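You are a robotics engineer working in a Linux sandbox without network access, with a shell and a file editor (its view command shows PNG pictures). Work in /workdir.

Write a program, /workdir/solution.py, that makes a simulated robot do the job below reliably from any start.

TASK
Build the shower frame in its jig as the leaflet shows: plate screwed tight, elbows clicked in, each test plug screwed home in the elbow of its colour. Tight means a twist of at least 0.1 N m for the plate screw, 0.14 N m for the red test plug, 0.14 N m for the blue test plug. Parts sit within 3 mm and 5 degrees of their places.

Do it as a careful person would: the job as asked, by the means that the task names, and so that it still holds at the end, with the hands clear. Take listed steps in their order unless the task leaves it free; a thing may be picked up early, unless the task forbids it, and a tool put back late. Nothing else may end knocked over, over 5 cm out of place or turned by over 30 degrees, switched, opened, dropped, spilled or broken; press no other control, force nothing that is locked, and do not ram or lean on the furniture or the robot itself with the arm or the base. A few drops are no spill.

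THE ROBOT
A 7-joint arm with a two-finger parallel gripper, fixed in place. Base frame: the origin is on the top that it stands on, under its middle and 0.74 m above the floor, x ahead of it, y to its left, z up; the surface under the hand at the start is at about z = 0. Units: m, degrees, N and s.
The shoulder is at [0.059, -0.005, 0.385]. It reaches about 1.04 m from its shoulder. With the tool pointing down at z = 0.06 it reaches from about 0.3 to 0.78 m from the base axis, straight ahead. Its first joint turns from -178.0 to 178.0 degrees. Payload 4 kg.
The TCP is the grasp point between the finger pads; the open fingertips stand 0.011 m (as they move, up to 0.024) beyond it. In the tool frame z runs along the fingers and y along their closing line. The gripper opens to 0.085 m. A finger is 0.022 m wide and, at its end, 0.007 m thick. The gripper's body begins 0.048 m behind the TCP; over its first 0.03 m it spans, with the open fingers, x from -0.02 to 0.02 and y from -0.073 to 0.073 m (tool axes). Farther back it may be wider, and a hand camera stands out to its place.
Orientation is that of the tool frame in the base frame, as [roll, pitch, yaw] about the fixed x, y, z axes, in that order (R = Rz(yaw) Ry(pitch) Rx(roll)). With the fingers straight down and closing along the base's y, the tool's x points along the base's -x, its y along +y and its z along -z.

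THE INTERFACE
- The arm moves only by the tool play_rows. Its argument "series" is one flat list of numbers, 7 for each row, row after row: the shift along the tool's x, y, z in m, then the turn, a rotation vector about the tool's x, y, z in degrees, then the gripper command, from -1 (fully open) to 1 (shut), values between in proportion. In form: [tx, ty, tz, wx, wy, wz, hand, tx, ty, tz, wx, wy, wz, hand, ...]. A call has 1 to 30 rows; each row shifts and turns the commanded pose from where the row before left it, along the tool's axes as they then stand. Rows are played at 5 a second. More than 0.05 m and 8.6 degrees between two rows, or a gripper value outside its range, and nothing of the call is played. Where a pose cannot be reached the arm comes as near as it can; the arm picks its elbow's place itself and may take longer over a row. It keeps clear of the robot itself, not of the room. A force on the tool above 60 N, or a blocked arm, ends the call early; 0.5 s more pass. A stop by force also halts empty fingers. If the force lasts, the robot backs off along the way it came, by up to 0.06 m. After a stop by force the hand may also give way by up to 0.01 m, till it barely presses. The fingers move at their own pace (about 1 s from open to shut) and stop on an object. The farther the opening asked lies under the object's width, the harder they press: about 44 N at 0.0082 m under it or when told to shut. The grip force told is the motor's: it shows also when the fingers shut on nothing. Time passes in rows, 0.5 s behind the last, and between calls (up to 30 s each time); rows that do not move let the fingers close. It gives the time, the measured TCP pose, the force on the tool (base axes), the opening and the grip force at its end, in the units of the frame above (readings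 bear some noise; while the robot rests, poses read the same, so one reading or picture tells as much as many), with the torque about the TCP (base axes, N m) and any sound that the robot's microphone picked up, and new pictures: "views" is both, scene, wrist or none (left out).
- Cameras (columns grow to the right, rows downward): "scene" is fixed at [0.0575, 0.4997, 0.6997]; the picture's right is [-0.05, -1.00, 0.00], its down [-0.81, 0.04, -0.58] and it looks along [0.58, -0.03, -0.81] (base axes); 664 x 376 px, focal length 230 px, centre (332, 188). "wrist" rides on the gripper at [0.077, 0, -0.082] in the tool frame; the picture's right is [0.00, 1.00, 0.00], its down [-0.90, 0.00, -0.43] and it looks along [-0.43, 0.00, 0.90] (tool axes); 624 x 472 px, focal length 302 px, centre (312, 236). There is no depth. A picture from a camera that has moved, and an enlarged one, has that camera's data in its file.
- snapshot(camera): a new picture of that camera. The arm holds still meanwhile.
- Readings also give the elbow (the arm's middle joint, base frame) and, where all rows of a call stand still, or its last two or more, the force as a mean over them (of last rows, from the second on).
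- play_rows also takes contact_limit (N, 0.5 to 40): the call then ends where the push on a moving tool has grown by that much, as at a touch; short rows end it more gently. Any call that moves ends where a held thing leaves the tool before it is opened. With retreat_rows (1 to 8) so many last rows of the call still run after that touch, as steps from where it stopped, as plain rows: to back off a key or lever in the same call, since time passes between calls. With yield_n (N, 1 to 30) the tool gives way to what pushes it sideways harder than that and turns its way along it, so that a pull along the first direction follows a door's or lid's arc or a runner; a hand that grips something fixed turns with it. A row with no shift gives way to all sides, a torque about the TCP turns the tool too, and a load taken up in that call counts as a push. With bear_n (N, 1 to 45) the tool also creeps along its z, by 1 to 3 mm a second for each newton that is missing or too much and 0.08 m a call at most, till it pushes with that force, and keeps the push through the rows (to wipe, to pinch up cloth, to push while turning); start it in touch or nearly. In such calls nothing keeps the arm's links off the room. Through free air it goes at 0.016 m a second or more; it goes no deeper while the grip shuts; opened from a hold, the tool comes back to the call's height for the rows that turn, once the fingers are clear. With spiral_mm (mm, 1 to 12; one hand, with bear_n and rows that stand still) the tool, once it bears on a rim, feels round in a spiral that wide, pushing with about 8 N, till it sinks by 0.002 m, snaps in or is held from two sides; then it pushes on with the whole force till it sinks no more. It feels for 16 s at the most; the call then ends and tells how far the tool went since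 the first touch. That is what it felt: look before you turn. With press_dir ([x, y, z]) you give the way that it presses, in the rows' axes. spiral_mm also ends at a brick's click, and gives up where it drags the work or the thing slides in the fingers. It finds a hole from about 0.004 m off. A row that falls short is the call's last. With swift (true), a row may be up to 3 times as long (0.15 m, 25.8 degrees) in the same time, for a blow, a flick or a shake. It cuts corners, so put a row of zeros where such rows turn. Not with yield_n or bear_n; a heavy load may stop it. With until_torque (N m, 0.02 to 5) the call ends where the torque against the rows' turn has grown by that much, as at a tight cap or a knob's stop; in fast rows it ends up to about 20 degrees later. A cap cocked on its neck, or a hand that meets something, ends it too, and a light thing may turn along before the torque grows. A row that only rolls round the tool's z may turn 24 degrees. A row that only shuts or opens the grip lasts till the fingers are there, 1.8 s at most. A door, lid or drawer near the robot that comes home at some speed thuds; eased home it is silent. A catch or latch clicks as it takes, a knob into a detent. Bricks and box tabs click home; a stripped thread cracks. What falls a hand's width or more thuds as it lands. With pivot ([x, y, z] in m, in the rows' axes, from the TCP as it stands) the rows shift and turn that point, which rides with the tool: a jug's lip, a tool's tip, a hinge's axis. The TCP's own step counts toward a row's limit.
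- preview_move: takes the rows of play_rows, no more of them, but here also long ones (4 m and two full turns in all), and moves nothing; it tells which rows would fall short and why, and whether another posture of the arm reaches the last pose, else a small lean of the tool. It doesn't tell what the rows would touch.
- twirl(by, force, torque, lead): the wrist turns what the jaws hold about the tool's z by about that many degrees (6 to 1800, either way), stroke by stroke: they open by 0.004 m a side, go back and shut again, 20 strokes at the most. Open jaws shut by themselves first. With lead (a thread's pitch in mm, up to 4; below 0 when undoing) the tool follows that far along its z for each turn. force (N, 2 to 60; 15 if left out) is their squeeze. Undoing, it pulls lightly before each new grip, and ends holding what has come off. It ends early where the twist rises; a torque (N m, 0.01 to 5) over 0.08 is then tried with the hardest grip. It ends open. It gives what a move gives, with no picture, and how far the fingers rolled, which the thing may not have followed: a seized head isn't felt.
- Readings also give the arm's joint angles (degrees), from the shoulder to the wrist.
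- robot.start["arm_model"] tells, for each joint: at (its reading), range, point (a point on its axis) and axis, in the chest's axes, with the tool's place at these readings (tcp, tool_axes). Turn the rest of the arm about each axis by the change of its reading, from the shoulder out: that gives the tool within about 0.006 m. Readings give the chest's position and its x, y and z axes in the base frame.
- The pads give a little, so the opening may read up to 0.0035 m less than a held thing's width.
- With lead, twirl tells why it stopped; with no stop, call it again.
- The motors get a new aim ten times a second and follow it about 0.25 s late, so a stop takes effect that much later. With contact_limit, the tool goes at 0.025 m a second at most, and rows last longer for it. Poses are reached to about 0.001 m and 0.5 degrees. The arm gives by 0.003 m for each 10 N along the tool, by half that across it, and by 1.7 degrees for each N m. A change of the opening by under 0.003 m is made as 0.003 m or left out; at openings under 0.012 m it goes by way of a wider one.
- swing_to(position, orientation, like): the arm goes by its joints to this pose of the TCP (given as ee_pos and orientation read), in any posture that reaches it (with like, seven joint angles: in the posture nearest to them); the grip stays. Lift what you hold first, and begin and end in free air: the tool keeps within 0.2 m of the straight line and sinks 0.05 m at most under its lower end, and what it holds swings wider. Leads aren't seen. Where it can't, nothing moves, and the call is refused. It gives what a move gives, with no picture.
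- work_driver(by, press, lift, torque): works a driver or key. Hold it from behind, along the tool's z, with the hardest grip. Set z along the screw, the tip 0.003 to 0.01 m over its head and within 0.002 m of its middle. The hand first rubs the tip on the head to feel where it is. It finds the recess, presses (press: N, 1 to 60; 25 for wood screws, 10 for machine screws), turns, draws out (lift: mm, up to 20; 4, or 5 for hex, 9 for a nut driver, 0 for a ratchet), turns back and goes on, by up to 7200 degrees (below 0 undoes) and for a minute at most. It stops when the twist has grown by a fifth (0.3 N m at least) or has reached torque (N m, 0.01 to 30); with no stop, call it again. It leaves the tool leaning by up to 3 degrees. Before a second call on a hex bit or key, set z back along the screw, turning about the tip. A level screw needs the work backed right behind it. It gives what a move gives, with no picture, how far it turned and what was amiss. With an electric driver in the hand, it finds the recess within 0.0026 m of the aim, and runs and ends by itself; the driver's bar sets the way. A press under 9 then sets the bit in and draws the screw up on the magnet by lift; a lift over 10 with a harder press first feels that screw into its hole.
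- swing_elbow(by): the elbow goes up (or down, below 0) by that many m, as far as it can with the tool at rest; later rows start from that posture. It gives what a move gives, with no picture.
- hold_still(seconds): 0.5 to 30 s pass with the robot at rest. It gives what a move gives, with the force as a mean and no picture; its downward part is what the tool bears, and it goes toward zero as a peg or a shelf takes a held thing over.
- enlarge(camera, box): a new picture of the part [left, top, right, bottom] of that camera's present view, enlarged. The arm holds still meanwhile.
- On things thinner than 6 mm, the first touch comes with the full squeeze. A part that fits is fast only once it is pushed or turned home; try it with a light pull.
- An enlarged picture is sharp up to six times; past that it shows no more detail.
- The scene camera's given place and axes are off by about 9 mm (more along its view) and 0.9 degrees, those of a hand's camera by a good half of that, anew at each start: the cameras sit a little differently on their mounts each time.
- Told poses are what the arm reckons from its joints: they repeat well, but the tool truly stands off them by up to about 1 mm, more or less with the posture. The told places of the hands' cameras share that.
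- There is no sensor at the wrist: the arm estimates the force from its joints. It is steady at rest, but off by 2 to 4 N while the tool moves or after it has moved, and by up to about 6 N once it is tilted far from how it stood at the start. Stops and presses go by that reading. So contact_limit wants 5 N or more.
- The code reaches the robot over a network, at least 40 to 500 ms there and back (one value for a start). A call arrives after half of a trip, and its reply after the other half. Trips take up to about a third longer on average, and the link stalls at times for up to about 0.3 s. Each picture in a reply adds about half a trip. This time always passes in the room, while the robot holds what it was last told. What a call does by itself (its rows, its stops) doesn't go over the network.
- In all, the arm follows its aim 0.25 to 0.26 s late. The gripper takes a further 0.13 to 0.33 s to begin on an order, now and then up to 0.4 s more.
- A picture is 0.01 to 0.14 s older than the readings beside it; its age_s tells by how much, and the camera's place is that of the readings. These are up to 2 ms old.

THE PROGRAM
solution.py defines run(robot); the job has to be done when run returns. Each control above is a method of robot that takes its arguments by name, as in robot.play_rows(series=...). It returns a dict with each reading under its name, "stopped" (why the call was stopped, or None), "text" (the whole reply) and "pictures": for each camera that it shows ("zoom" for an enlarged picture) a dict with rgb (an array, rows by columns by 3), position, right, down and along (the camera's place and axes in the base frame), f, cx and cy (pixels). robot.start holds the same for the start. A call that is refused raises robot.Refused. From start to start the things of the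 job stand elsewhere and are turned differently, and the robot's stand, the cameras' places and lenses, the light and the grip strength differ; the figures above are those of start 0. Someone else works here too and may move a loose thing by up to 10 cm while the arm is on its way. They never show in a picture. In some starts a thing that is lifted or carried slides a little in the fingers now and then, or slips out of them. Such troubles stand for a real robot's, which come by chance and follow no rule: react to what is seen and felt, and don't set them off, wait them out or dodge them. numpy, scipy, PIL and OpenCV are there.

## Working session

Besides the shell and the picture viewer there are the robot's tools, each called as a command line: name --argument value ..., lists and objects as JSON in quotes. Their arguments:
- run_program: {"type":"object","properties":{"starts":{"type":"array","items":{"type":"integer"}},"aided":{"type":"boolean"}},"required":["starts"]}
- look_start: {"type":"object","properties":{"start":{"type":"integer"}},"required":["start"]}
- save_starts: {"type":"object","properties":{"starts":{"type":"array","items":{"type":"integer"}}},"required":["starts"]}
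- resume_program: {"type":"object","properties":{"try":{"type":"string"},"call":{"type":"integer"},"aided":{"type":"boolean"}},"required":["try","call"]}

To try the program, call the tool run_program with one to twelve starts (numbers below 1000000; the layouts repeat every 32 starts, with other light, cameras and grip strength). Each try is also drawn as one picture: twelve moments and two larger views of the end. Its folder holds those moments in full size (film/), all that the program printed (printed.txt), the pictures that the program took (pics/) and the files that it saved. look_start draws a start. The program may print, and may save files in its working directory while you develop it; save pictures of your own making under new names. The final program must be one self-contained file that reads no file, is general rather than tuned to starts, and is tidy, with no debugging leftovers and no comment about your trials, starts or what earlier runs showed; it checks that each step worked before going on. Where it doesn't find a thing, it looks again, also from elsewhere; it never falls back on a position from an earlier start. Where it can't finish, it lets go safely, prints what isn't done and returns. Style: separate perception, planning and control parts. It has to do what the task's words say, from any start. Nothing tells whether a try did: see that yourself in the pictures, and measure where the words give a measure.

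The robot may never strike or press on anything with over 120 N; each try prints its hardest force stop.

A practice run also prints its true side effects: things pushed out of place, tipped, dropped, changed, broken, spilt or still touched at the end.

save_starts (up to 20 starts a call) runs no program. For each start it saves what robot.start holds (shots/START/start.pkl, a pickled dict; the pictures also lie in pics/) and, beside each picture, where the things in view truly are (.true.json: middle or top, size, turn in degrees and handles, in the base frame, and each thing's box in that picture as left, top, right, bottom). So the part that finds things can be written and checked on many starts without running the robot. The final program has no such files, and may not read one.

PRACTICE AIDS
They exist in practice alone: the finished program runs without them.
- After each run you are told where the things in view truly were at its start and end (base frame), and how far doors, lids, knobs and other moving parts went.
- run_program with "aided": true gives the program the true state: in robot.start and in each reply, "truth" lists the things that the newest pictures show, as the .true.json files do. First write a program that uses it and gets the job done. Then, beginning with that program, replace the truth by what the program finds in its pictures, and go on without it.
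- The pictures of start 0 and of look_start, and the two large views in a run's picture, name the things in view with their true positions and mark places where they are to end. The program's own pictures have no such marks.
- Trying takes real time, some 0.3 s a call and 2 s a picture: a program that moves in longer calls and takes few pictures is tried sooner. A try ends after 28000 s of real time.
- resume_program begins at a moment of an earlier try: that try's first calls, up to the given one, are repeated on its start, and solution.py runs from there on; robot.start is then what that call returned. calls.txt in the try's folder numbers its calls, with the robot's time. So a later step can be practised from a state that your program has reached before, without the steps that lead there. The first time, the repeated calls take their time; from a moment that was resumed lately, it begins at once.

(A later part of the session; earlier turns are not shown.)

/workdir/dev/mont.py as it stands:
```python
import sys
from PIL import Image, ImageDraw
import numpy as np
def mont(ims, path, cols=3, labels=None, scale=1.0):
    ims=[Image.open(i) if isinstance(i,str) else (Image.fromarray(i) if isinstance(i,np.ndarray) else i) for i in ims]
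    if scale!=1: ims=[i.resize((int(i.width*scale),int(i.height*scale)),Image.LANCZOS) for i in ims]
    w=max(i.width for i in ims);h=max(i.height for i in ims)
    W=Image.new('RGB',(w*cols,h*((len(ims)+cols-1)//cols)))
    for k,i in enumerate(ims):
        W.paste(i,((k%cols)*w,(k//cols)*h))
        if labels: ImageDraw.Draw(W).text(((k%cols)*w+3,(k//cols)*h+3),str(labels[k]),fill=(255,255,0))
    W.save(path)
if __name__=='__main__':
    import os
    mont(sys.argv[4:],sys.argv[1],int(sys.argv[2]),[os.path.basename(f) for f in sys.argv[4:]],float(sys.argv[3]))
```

```bash
cd /workdir && cat src/40_planning.py
```

```text
# =============================================================================
# Planning: what the arm can reach, what the hand would hit, and ways between poses
# =============================================================================

FULL_OPENING = 0.085


def paced(poses, step):
    """Rows along a chain of poses that start and end gently, at most step metres each."""
    costs = [1e-9]
    for a, b in zip(poses, poses[1:]):
        distance, angle = gap(a, b)
        rolled = angle_between(a[:3, 2], b[:3, 2]) < 0.05 and distance < 0.01 * MM
        costs.append(max(distance / step, angle / (16 if rolled else min(8, 300 * step)), 1e-9))
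    marks = np.cumsum(costs)
    count = int(np.ceil(marks[-1] + 2))
    speed = np.minimum(1, np.minimum(np.arange(count) + 1, count - np.arange(count)) / 3)
    rows = []
    for mark in np.cumsum(speed) / speed.sum() * marks[-1]:
        i = int(np.clip(np.searchsorted(marks, mark), 1, len(poses) - 1))
        rows.append(blend(poses[i - 1], poses[i], np.clip(1 - (marks[i] - mark) / costs[i], 0, 1)))
    return rows


class Reach:
    """The arm as two links between the shoulder and the wrist, and the hand beyond that."""

    def __init__(self, start):
        model = start["arm_model"]
        points = np.array(model["point"]) + start["chest position"]
        self.shoulder = np.r_[points[0, :2], points[1, 2]]
        self.upper = np.linalg.norm(points[3] - points[1])
        self.fore = np.linalg.norm(points[5] - points[3])
        self.hand = np.linalg.norm(np.array(model["tcp"]) - model["point"][5])

    def azimuth(self, point):
        return heading(point - self.shoulder)

    def polar(self, radius, azimuth, height, roll=0.0, lean=(0.0, 0.0)):
        """A pose as the first joint sees it. The hand points down, but for a lean round the radius and across it."""
        return (flat(*self.shoulder[:2], height, azimuth) @ twist([radius, 0, 0, *np.radians(lean), 0])
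                @ tool_down((0, 0, 0), roll))

    def at_radius(self, pose, radius):
        outward = (pose[:3, 3] - self.shoulder) * (1, 1, 0)
        return shift(*(radius * unit(outward) - outward)) @ pose

    def pose_of(self, joints):
        """About the pose of the tool at some joint angles."""
        pose = shift(*self.shoulder) @ turn(EZ, joints[0])
        for length, bend, spin in zip((self.upper, self.fore, self.hand), joints[1::2], joints[2::2]):
            pose = pose @ turn(EY, bend) @ shift(z=length) @ turn(EZ, -spin)
        return pose @ turn(EZ, 180)

    def posture(self, pose, like=None):
        """About the joint angles for a pose with the elbow up, and the places of elbow and wrist; None out of reach.

        The wrist has two ways to stand: it takes the one nearer to like, or else the one farther from its ends.
        """
        wrist = pose[:3, 3] - self.hand * pose[:3, 2]
        offset = wrist - self.shoulder
        span = np.linalg.norm(offset)
        cosine = (span ** 2 - self.upper ** 2 - self.fore ** 2) / (2 * self.upper * self.fore)
        if not np.cos(np.radians(142)) < cosine < np.cos(np.radians(16)):
            return None
        fold = np.arccos(cosine)
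        lean = np.arccos(offset[2] / span) - np.arctan2(self.fore * np.sin(fold), self.upper + self.fore * cosine)
        upper = turn(EZ, heading(offset)) @ turn(EY, np.degrees(lean))
        hand = inv(upper @ turn(EY, np.degrees(fold))) @ pose @ turn(EZ, 180)
        side, bend = heading(hand[:3, 2]), np.degrees(np.arccos(np.clip(hand[2, 2], -1, 1)))
        roll = heading((turn(EY, -bend) @ turn(EZ, -side) @ hand)[:3, 0])
        ways = wrap(np.array([(-side, bend, -roll), (180 - side, -bend, 180 - roll)]))
        way = ways[np.abs(ways - (0 if like is None else like[4:])).max(1).argmin()]
        joints = np.r_[heading(offset), np.degrees(lean), 0, np.degrees(fold), way]
        return joints, self.shoulder + self.upper * upper[:3, 2], wrist

    def carry_on(self, joints, poses):
        """The joint angles to which some come as the tool goes along a chain of poses."""
        for pose in sampled(poses)[1:]:
            joints = self.posture(pose, joints)[0]
        return joints

    def sweep(self, a, b):
        """The poses that the tool passes as the joints go evenly from one set of angles to another."""
        return [self.pose_of(joints) for joints in np.linspace(a, b, 2 + int(np.abs(b - a) @ (4, 4, 2, 3, 2, 2, 1) / 12))]

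    def detours(self, a, b):
        """Chains of joint angles from one set to another: by way of other radii, or with the arm drawn up."""
        for radius in (0.42, 0.34, 0.5):
            stops = [self.posture(self.at_radius(self.pose_of(end), radius), end) for end in (a, b)]
            if all(stops):
                yield [a, stops[0][0], stops[1][0], b]
        for lean in (12, 0, -12):
            yield [a, *(np.r_[self.azimuth(self.pose_of(end)[:3, 3]), lean, 0, 134, end[4], np.clip(end[5], -25, 25), end[6]]
                        for end in (a, b)), b]

    def hops(self, a, b):
        """Joint angles at which to pause between two sets, so that the tool neither sags nor swings wide."""
        points = np.array([pose[:3, 3] for pose in self.sweep(a, b)])
        if (np.linalg.norm(points - np.linspace(points[0], points[-1], len(points)), axis=1).max() < 0.12
                and points[:, 2].min() > points[[0, -1], 2].min() - 0.03):
            return [b]
        return self.hops(a, (a + b) / 2) + self.hops((a + b) / 2, b)

    def strain(self, pose, leeway=0):
        """How awkward a pose is: about 0 if easy, 1 if near a limit, infinite if past one by over leeway degrees."""
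        posture = self.posture(pose)
        if posture is None:
            return np.inf
        azimuth, _, _, fold, side, bend, roll = posture[0]
        winding = max(abs(wrap(side + roll)), abs(side), abs(roll))
        if max(winding - 160, abs(bend) - 108, -150 - azimuth, azimuth - 115) > leeway:
            return np.inf
        return float(ramp(winding, 90, 160) ** 2 * 3 + ramp(fold, 135, 142) + ramp(fold, 40, 16)
                     + ramp(abs(bend), 85, 108) + ramp(abs(np.sin(np.radians(side)) * bend), 25, 80)
                     + 2 * ramp(abs(azimuth + 10), 85, 125))


def distance_between(shape, pose, other, other_pose, horizon):
    """About the gap between two shapes, or the horizon if it is wider than that."""
    nearest = horizon
    for a, b, relative in ((shape, other, inv(other_pose) @ pose), (other, shape, inv(pose) @ other_pose)):
        points = apply(relative, a.probes)
        low, high = b.bounds
        if np.any(points.min(0) > high + horizon) or np.any(points.max(0) < low - horizon):
            return horizon
        points = points[np.all((points > low - horizon) & (points < high + horizon), axis=1)]
        if len(points):
            nearest = min(nearest, b.distance(points).min())
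    return nearest


class Planner:
    """Chooses grasps, places to look from and ways, among the things of the scene."""

    HORIZON, SWING_ROOM, NO_CLIMB = 0.025, 0.02, 0.005

    def __init__(self, reach, scene):
        self.reach, self.scene = reach, scene
        self.failed, self.rolled = [], collections.Counter()

    def clearance(self, tool, opening, load=None, ignore=(), bench=True):
        """The least gap from the hand, its load and the forearm to all that isn't ignored."""
        scene, posture = self.scene, self.reach.posture(tool)
        if posture is None:
            return -np.inf
        moving = [(hand_shape(round(opening, 3), True), tool)]
        if load:
            moving.append((load.thing.shape, tool @ load.hold))
        standing = scene.bodies(*ignore, load and load.thing)
        if scene.jig.pose is not None:
            standing.append((scene.room, scene.jig.pose))
        gaps = [distance_between(*a, *b, self.HORIZON) for a in moving for b in standing]
        forearm = np.linspace(posture[1], posture[2], 6)
        gaps += [(shape.distance(apply(inv(pose), forearm)) - np.linspace(*girth, 6)).min() for shape, pose in standing
                 for other, girth in ((scene.room, (0.12, 0.06)), (scene.leaflet.shape, (0.06, 0.085))) if shape is other]
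        if bench:
            gaps += [apply(pose, shape.probes)[:, 2].min() - scene.level for shape, pose in moving]
        return min(gaps)

    def is_free(self, poses, margin, *state, **options):
        return (all(np.isfinite(self.reach.strain(pose, 6)) for pose in poses[1:])
                and all(self.clearance(pose, *state, **options) >= margin for pose in poses))

    def cruising_height(self, tool, opening, load):
        """The height of the TCP at which the hand and its load pass over anything loose on the bench."""
        lowest = apply(tool, hand_shape(round(opening, 3), True).probes)[:, 2].min()
        if load:
            lowest = min(lowest, apply(tool @ load.hold, load.thing.shape.probes)[:, 2].min())
        return self.scene.level + 0.085 + tool[2, 3] - lowest

    def climb(self, pose, height, *state):
        """A chain of poses from a pose up to a height and into the clear, if need be out from under something."""
        top = shift(z=max(0, height - pose[2, 3])) @ pose
        margin = min(self.clearance(pose, *state) - 1 * MM, 3 * MM)
        outward = unit(pose[:3, 3] * (1, 1, 0))
        for aside in (0, 0.02, 0.04, 0.07, -0.03, -0.06, -0.1):
            for first in ((0.005, 0.025, height) if aside else (0,)):
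                low = shift(z=min(first, top[2, 3] - pose[2, 3])) @ pose
                chain = [pose, low, shift(*(aside * outward)) @ low, shift(*(aside * outward)) @ top]
                if self.clearance(chain[-1], *state) > 8 * MM and self.is_free(sampled(chain), margin, *state):
                    return chain
        return None

    def route(self, start, joints, goal, *state):
        """A free way for the hand: a chain of poses up, joint angles to swing through, and a chain of poses on.

        Swings are less exact than rows, so a narrow way is given as poses throughout.
        """
        reach = self.reach
        floor = max(self.cruising_height(pose, *state) for pose in (start, goal))
        margin = min(0.015, *(self.clearance(pose, *state) - 1 * MM for pose in (start, goal)))
        if np.all(np.less(gap(start, goal), (0.06, 20))) and self.goes_straight(joints, start, goal, margin, *state):
            return [start], [], [start, goal]
        narrow, needed = None, 4 * MM
        for rise, direct in sorted(itertools.product((0, 0.02, 0.04, 0.07, 0.1, 0.15, 0.22), (True, False)),
                                   key=lambda option: option[0] - 0.11 * option[1]):
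            up, down = self.climb(start, floor + rise, *state), self.climb(goal, floor + rise, *state)
            if up is None or down is None or reach.posture(goal) is None:
                continue
            ends = (reach.carry_on(joints, up) if gap(up[0], up[-1])[0] > self.NO_CLIMB else joints,
                    reach.carry_on(reach.posture(goal)[0], down))
            for stops in [ends] if direct else reach.detours(*ends):
                arcs = [reach.sweep(a, b) for a, b in zip(stops, stops[1:])]
                drift = np.linspace((up[-1] - arcs[0][0])[:3, 3], 0, len(arcs[0]))
                arc = [shift(*off) @ pose for off, pose in zip(drift, arcs[0])] + sum(arcs[1:], [])
                room = self.room_along(arc, needed, *state)
                if room >= self.SWING_ROOM:
                    return up, [hop for a, b in zip(stops, stops[1:]) for hop in reach.hops(a, b)], down[::-1]
                if room >= needed:
                    narrow, needed = (up, [], up[-1:] + arc[1:-1] + down[::-1]), min(room + 4 * MM, self.SWING_ROOM)
            if narrow is None and not direct and self.goes_straight(ends[0], up[-1], down[-1], needed, *state):
                narrow = up, [], up[-1:] + down[::-1]
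        if narrow is None:
            raise NoWay("found no free way for the hand")
        return narrow

    def goes_straight(self, joints, start, goal, margin, *state):
        """Whether the straight way between two poses is free and doesn't wind the wrist up."""
        return (self.is_free(sampled([start, goal]), margin, *state)
                and np.abs(self.reach.carry_on(joints, [start, goal])[4:]).max() < 160)

    def room_along(self, poses, needed, *state):
        """The least clearance along a way at cruising height; 0 if it sinks under that or lacks what is needed."""
        if any(pose[2, 3] < self.cruising_height(pose, *state) - 0.015 for pose in poses):
            return 0
        gaps = list(itertools.takewhile(lambda room: room >= needed, (self.clearance(pose, *state) for pose in poses)))
        return min(gaps) if len(gaps) == len(poses) else 0

    def viewpoints(self, point, distance, near, mount, patch=0.0):
        """Poses from which the camera sees a point, and a patch round it, from above; first those near a given pose."""
        options = []
        azimuth = self.reach.azimuth(point)
        leans = ((0, 0), (0, -20), (0, 20), (0, -40), (24, 0), (-24, 0))
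        for roll, lean, back in itertools.product(range(-120, 121, 30), leans, (0, 0.06)):
            tool = self.reach.polar(0.4, azimuth, 0, roll, lean)
            tool[:3, 3] = point - tool[:3, :3] @ (mount[:3, 3] + (distance + back) * turn(EY, -17)[:3, 2])
            cost = self.effort(tool) + np.hypot(*lean) / 25 + gap(near, tool)[1] / 120 + 100 * back
            if np.isfinite(cost):
                spot, eye = point + 3 * MM * EZ, apply(tool, mount[:3, 3])
                cost += 12 * self.scene.hidden(spot, eye) + 10 * (patch and self.scene.hidden(spot, eye, radius=patch))
                options.append((cost, len(options), tool))
        return (tool for _, _, tool in sorted(options) if self.clearance(tool, FULL_OPENING) > 0.015)

    def effort(self, tool):
        """How awkward it is to work at a pose and to rise from it; more so where the like has failed before."""
        if tool[2, 2] > -0.28:
            return np.inf
        failures = sum(gap(tool, other)[0] < 8 * MM and np.abs(np.diag(inv(other) @ tool)[:3]).min() > 0.985
                       for other in self.failed)
        return max(self.reach.strain(tool), min(3, 0.5 * self.reach.strain(shift(z=0.08) @ tool))) + 2 * failures

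    def choose(self, thing, grasps, seats, limit=np.inf):
        """The easiest grasp with which a thing can be taken and put on one of its seats: (grasp, seat, opening)."""
        options = []
        for grasp in grasps:
            cost = grasp.cost + self.effort(grasp.on(thing))
            if cost < limit:
                options += [(cost + self.effort(seat @ grasp.tool), len(options) + i, grasp, seat)
                            for i, seat in enumerate(seats)]
        best, rooms = None, {}
        for cost, _, grasp, seat in sorted(options):
            if cost >= limit:
                break
            for spare in grasp.spares:
                opening = min(grasp.width + 2 * spare, FULL_OPENING)
                if (id(grasp), spare) not in rooms:
                    rooms[id(grasp), spare] = self.room_for(thing, grasp.on(thing), grasp.width, opening)
                room = rooms[id(grasp), spare]
                if room > 0.7 * MM:
                    room = min(room, self.room_for(thing, seat @ grasp.tool, grasp.width, min(opening, grasp.width + 8 * MM)))
                total = cost + 3 * ramp(min(room, spare), 5 * MM, 0) ** 2
                if room > 0.7 * MM and total < limit:
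                    best, limit = (grasp, seat, opening), total
        return best

    def release(self, thing, grasp):
        """How to let a thing go so that it ends as upright as may be: a cost, its pose over z = 0, and which way ends up."""
        shape, back, sides = thing.shape, -grasp.tool[:3, 2], grasp.tool[:3, :2].T
        leans = np.radians(np.arange(0, 73, 6))[:, None, None]
        across = unit(np.vstack([sides, -sides, EZ - back * back[2] + 1e-4 * sides[1]]))
        ups = (np.cos(leans) * back + np.sin(leans) * across).reshape(-1, 3)
        ups = np.vstack([ups, EZ]) if angle_between(back, EZ) < 72 else ups
        ups = thing.pose[2:3, :3] if thing in self.scene.screws else ups
        doubt = 0.15 + 0.25 * np.abs(ups @ sides[1])[:, None]
        ends = shape.toppled(unit(ups + doubt * unit(back - ups * (ups @ back)[:, None] + 1e-6)))
        hand = apply(grasp.tool, hand_shape(round(min(grasp.width + 10 * MM, FULL_OPENING), 3), True).probes)
        feet = (shape.probes @ ups.T).min(0)
        falls = np.maximum(0, feet - (hand @ ups.T).min(0))
        left, tips, leaning = (np.degrees(np.arccos(cosine.clip(-1, 1))) for cosine in (ends[:, 2], (ends * ups).sum(1), ups @ back))
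        costs = ((left > 15) * (2 + left / 12) + tips / 25 + falls / 0.01 + ((ups @ shape.filling.mean(0) - feet) / 0.036) ** 2
                 + (leaning / 50) ** 2 + 3 * (ups @ sides[1]) ** 2)
        best = costs.argmin()
        return costs[best], shift(z=falls[best] - feet[best]) @ stood_on(ups[best]), ends[best]

    def rightings(self, thing, up):
        """The best few grasps with which to go on righting a thing that lies on the bench with a direction upward."""
        foot, options = (thing.shape.probes @ up).min(), []
        for grasp in tumbled_grasps(thing.name):
            lean = angle_between(up, -grasp.tool[:3, 2])
            if lean < 52 and (apply(grasp.tool, hand_shape(round(grasp.width, 3), True).probes) @ up).min() > foot:
                options.append((self.release(thing, grasp)[0] + grasp.cost + (lean / 50) ** 2, len(options), grasp))
        return [grasp for cost, _, grasp in sorted(options)[:8] if cost < min(options)[0] + 2]

    def places_to_release(self, thing, grasp):
        """Poses over free bench at which to let a thing go, so that it ends on its foot or can be righted from there."""
        _, released, up = self.release(thing, grasp)
        needs = [[grasp]]
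        if angle_between(up, EZ) > 15 and thing not in self.scene.screws:
            rested = stood_on(released[:3, :3] @ up) @ released
            rested[:2, 3] += (apply(released, thing.shape.filling) - apply(rested, thing.shape.filling)).mean(0)[:2]
            rested[2, 3] -= apply(rested, thing.shape.probes)[:, 2].min()
            needs.append([then._replace(tool=inv(released) @ rested @ then.tool) for then in self.rightings(thing, up)])
        return self.clear_spots(thing, released, [grasps for grasps in needs if grasps], thing.middle)

    def way_to_clear(self, thing):
        """Grasps with which a badly lying part can be taken to free bench and the places for it there, or None."""
        def kind(grasp):
            return thing.name, grasp.width, *thing.pose[2, :3].round()

        options = []
        for grasp in tumbled_grasps(thing.name):
            tool = grasp.on(thing)
            if tool[2, 2] < -0.55 and np.isfinite(self.effort(tool)):
                cost = self.release(thing, grasp)[0] + grasp.cost + self.effort(tool) + 2 * (1 + tool[2, 2])
                options.append((cost + 2 * self.rolled[kind(grasp)], len(options), grasp))
        for room, (_, _, grasp) in itertools.product((2.5 * MM, 1.2 * MM, 0.7 * MM), sorted(options)):
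            tool = grasp.on(thing)
            for spare in grasp.spares:
                opening = min(grasp.width + 2 * spare, FULL_OPENING)
                if self.straddles(thing, tool, grasp.width, opening) and self.room_for(thing, tool, grasp.width, opening) > room:
                    grasp = grasp._replace(spares=[spare])
                    spots = self.places_to_release(thing, grasp)
                    if spots:
                        self.rolled[kind(grasp)] += 1
                        return [grasp], spots
                    break
        return None

    def is_awkward(self, screw):
        """Whether a screw stands on its head, or lies where the fingers have missed it twice."""
        return screw.pose[2, 2] < -0.87 or sum(np.linalg.norm((tool[:3, 3] - screw.middle)[:2]) < 0.025 for tool in self.failed) > 1

    def way_to_turn(self, screw, need, near):
        """Grasps with which a screw can be laid near a point so that another grasp takes it, and the places, or None."""
        way = lying_screw_grasps(), self.clear_spots(screw, lying_screw(0, 0, 0, 0), [[need]], near)
        return way if self.choose(screw, *way) else None

    def straddles(self, thing, tool, width, opening):
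        """Whether the hand gets round a thing, over the bench, and closes on it with nothing but the pads."""
        hands = [(hand_shape(round(wide, 3), True), shift(*rise * way_out(tool)) @ tool)
                 for rise, wide in ((0, width + 4 * MM), (0, opening), (0.012, opening), (0.03, opening))]
        return all(apply(pose, hand.probes)[:, 2].min() > self.scene.level - MM
                   and distance_between(hand, pose, thing.shape, thing.pose, 5 * MM) > MM for hand, pose in hands)

    def way_to_drag(self, thing):
        """Where to press on a hemmed-in part with the shut fingers, and a slide that gains room round it."""
        def gaps(slide):
            pose = shift(*slide + 3 * MM * EZ) @ thing.pose
            return np.array([distance_between(thing.shape, pose, *body, 0.04) for body in self.scene.bodies(thing)])

        def crowding(slide):
            return ((1 - gaps(slide).clip(0) / 0.04) ** 2).sum() + 2 * np.linalg.norm(slide)

        inside = apply(thing.pose, thing.shape.filling)
        over = inside[np.linalg.norm((inside - inside.mean(0))[:, :2], axis=1).argmin()] + 0.2 * EZ
        top = over - EZ * thing.shape.entry(apply(inv(thing.pose), over), -thing.pose[2:3, :3])[0]
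        tip = shift(z=fingertip(0))
        tools = [shift(*top) @ touch.tool @ tip @ turn(EX, side) @ shift(x * MM, y * MM) @ inv(tip)
                 for side in (0, 18, -18, 36, -36) for x, y in ((0, 0), (0, 4), (0, -4), (9, 0), (-9, 0))
                 for touch in pinches([(0, 0, 0, yaw, 0) for yaw in range(0, 180, 30)], 0, LEANS)]
        tools = (tool for tool in sorted(tools, key=lambda tool: round(self.effort(tool) + 10 * tool[2, 2], 1))
                 if distance_between(hand_shape(0, True), shift(z=6 * MM) @ tool, thing.shape, thing.pose, 5 * MM) > 2 * MM
                 and self.is_free([shift(z=0.03) @ tool, tool], 2 * MM, 0, ignore=[thing], bench=False))
        tools = list(itertools.islice(tools, 100))
        slides = [apply(turn(EZ, angle), length * EX) for length in (0.02, 0.04, 0.07, 0.11) for angle in range(0, 360, 15)]
        least, limit = np.minimum(gaps(0 * EX), 3 * MM) - MM, max(crowding(0 * EX), 0.05)
        for cost, slide in sorted((crowding(slide), tuple(slide)) for slide in slides):
            way = sampled([np.eye(4), shift(*slide)])
            if (cost < limit and self.scene.on_bench(apply(way[-1], inside)[:, :2], 0.02).all()
                    and all(np.all(gaps(step[:3, 3]) > least) for step in way)):
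                for tool in tools:
                    if self.is_free([step @ tool for step in way], 2 * MM, 0, ignore=[thing], bench=False):
                        return tool, way[-1]
        raise NoWay(f"found no way to take the {thing.name}")

    def clear_spots(self, thing, resting, needs, near):
        """Places on free bench for a thing in its resting pose, close to it and a point.

        Each of the needs is a list of grasps, of which one has to be possible there.
        """
        def has_room(pose, grasp, room):
            tool, opening = pose @ grasp.tool, min(grasp.width + 0.02, FULL_OPENING)
            return self.effort(tool) < 0.08 / room and self.room_for(thing, tool, grasp.width, opening) > 0.6 * room

        scene, options = self.scene, []
        resting = shift(*-apply(resting, thing.shape.filling.mean(0))[:2]) @ resting
        spots = np.array([thing.middle] + [apply(turn(EZ, azimuth), (radius, 0, 0)) + self.reach.shoulder
                                           for radius in np.arange(0.28, 0.66, 0.06)
                                           for azimuth in np.arange(-100, 100, 3.2 / radius)])[:, :2]
        for spot, yaw in itertools.product(spots[scene.vacant(spots, thing, margin=0.05)], range(0, 360, 30)):
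            pose = flat(*spot, scene.level, self.reach.azimuth(np.r_[spot, 0]) + yaw) @ resting
            if scene.vacant(apply(pose, thing.shape.filling)[:, :2], thing, margin=0.04).all():
                way = np.linalg.norm(pose[:3, 3] - thing.middle) + np.linalg.norm(pose[:3, 3] - near)
                effort = sum(min(self.effort(pose @ grasp.tool) for grasp in grasps[:3]) for grasps in needs)
                options.append((2 * way + effort, len(options), pose))
        for room in (0.035, 0.02, 0.008):
            free = (pose for cost, _, pose in sorted(options) if cost < 0.16 / room
                    and all(distance_between(thing.shape, pose, *body, room) >= room for body in scene.bodies(thing))
                    and all(any(has_room(pose, grasp, room) for grasp in grasps) for grasps in needs))
            free = list(itertools.islice(free, 6))
            if free:
                break
        return free

    def room_for(self, thing, tool, width, opening):
        """The least gap round the fingers as they come down to a pose and close.

        They may touch what a screw lies on, but nothing else may be between them.
        """
        if apply(tool, hand_shape(round(width, 3), True).probes)[:, 2].min() < self.scene.level - 2.5 * MM:
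            return -np.inf
        states = [(0, opening), (0, width), (0.015, opening), (0.04, opening), (0.08, opening)]
        if thing in self.scene.screws and angle_between(thing.pose[:3, 2], EZ) > 30:
            tool = shift(z=4 * MM * (thing.middle[2] > self.scene.level + 0.012)) @ tool
            states.append((0, width / 3))
        return min(self.clearance(shift(*rise * way_out(tool)) @ tool, wide, ignore=[thing], bench=False) for rise, wide in states)


def sampled(chain):
    """Poses close enough together along a chain to check it for collisions."""
    poses = chain[:1]
    for a, b in zip(chain, chain[1:]):
        count = int(np.ceil(max(gap(a, b)[0] / 0.015, gap(a, b)[1] / 5) - 1e-6))
        poses += [blend(a, b, (i + 1) / count) for i in range(count)]
    return poses
```

```bash
cd /workdir && ls -d */ | head -100 | tr '\n' ' '; echo; ls runs 2>/dev/null | tail -30 | tr '\n' ' '; cat dev/S.py | head -80; cat dev/t80.py
```

```text
__pycache__/ dev/ pics/ runs/ shots/ src/ start0/ 
062_start246 062_start247 063_start242 063_start246 064_start246 065_start246 066_start248 066_start249 066_start250 066_start251 066_start252 066_start253 066_start254 066_start255 066_start256 066_start257 066_start258 066_start259 067_start256 067_start258 067_start278 067_start282 067_start288 067_start290 067_start310 067_start320 067_start322 067_start342 067_start352 067_start354 import glob,pickle,time,sys,json
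exec(''.join(open(f).read() for f in sorted(glob.glob('/workdir/src/*.py'))))
from mont import mont
np.set_printoptions(suppress=True,linewidth=170,precision=2)
def survey_of(path,cache={}):
    import os
    cam=Camera(); V=[View(p,T,w,cam) for p,T,w in pickle.load(open(path+'/survey.pkl','rb'))]
    if os.path.exists(path+'/cal.pkl'): cam.mount,z=pickle.load(open(path+'/cal.pkl','rb'))
    else: z=cam.calibrate(V); pickle.dump((cam.mount,z),open(path+'/cal.pkl','wb'))
    return V,z
def overlay(v,items,others=(),free=False):
    im=np.ascontiguousarray(v.rgb.copy())
    for sh,pose in items:
        eye=apply(inv(pose),v.pose[:3,3]); P,T=sh.outline_from(eye); P=apply(pose,P[~sh.hides(eye,P)])
        uv=v.project(P)[0]; ok=v.shows(P,others) if not free else np.all((uv>3)&(uv<v.size-4),1)
        for p in uv[ok]: im[int(round(p[1])),int(round(p[0]))]=(0,255,0); im[int(round(p[1])),int(round(p[0]))+1]=(0,255,0)
    return im
def truth(n):
    T=[]
    for c in ('scene','wrist'):
        for t in json.load(open(f'/workdir/shots/{n%32}/pics/000_{c}.true.json'))['things']:
            if not any(t['name']==u['name'] and t['centre']==u['centre'] for u in T): T.append(t)
    return T
def load_fit(run,k):
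    name,p0,p1,vs,mount,slack,frame,poses=pickle.load(open(glob.glob(f'/workdir/runs/{run}*/fit{k:03d}.pkl')[0],'rb'))
    cam=Camera(); cam.mount=mount; sc=Scene(); by={t.name:t for t in sc.things}
    for n,p in poses.items(): by[n].pose=p
    V=[View(p,T,w,cam,l and Load(by[l[0]],l[1],w)) for p,T,w,l in vs]
    return by.get(name),p0,p1,V,sc
def grid(ims,cols,w=400,path='/tmp/a.png'):
    from PIL import Image
    ims=[cv2.resize(im,(w,int(w*0.756)),interpolation=cv2.INTER_AREA) for im in ims]
    while len(ims)%cols: ims.append(ims[0]*0)
    Image.fromarray(np.vstack([np.hstack(ims[i:i+cols]) for i in range(0,len(ims),cols)])).save(path)
def load_state(run,i):
    st=pickle.load(open(glob.glob(f'/workdir/runs/{run}*/state{i:02d}.pkl')[0],'rb'))
    sc=Scene(); by={t.name:t for t in sc.things}
    for n,p,ip in st['things']: by[n].pose=p
    sc.studs=[by[n] for n in st['studs']]
    sc.__dict__.update(st['scene']); r=Reach.__new__(Reach); r.__dict__.update(st['reach'])
    return st,sc,Planner(r,sc)
_load_state=load_state
BASE,LAYOUTS=pickle.load(open('/workdir/dev/layouts.pkl','rb'))
def scene_of(level,poses):
    sc=Scene(); sc.level=level
    for t in sc.things: t.pose=None if poses.get(t.name) is None else poses[t.name].copy()
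    sc.studs.sort(key=lambda s:s.pose[:3,3]@sc.jig.pose[:3,1]); r=Reach.__new__(Reach); r.__dict__.update(BASE['reach'])
    return dict(BASE),sc,Planner(r,sc)
def load_state(run,i):
    if i==1 and run in LAYOUTS: return scene_of(*LAYOUTS[run])
    if glob.glob(f'/workdir/runs/{run}*/state{i:02d}.pkl'): return _load_state(run,i)
    name,p0,p1,vs,mount,slack,frame,poses=next(d for d in (pickle.load(open(f,'rb')) for f in sorted(glob.glob(f'/workdir/runs/{run}*/fit*.pkl'))[::-1]) if d[-1])
    return scene_of(LAYOUTS[run][0],dict(poses,**{name:p1}))
def state_at_end(run):
    import re
    st,sc,pl=load_state(run,99); by={t.name:t for t in sc.things}
    if glob.glob(f'/workdir/runs/{run}*/state99.pkl'): return st,sc,pl
    s=open(f'/workdir/runs/{run}/log.txt').read(); s=s[s.rindex('\n==='):]
    for n,x,y,z,w,t,m in re.findall(r' hunt ([a-z ]+?) [(FN].*?\n found \((\S+) (\S+) (\S+) y(\S+) t(\S+)\) middle \[(.*?)\]',s,re.S):
        th=by[n]; m=np.array(m.split(),float)*MM; c=np.mean(th.shape.bounds,axis=0)
        P=[flat(float(x)*MM,float(y)*MM,float(z)*MM,float(w))@turn(EY,p)@turn(EX,r) for p in range(-40,41,1) for r in range(0,360,2)]
        th.pose=min(P,key=lambda p:np.linalg.norm(apply(p,c)-m)*1e3+abs(angle_between(p[:3,2],EZ)-float(t))/2)
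    return st,sc,pl
import pickle, sys, numpy as np
sys.path.insert(0,'dev'); from mont import mont
ims=[];labs=[]
for n in sys.argv[2:]:
    d=pickle.load(open(f'runs/{sys.argv[1]}/{n}.pkl','rb'))
    for k,v in enumerate(d[3]):
        from PIL import Image
        ims.append(Image.fromarray(v[0]['rgb']).resize((416,315))); labs.append(f"{n}.{k} mean{v[0]['rgb'].mean():.0f}")
mont(ims,'/tmp/m1.png',3,labs)
```

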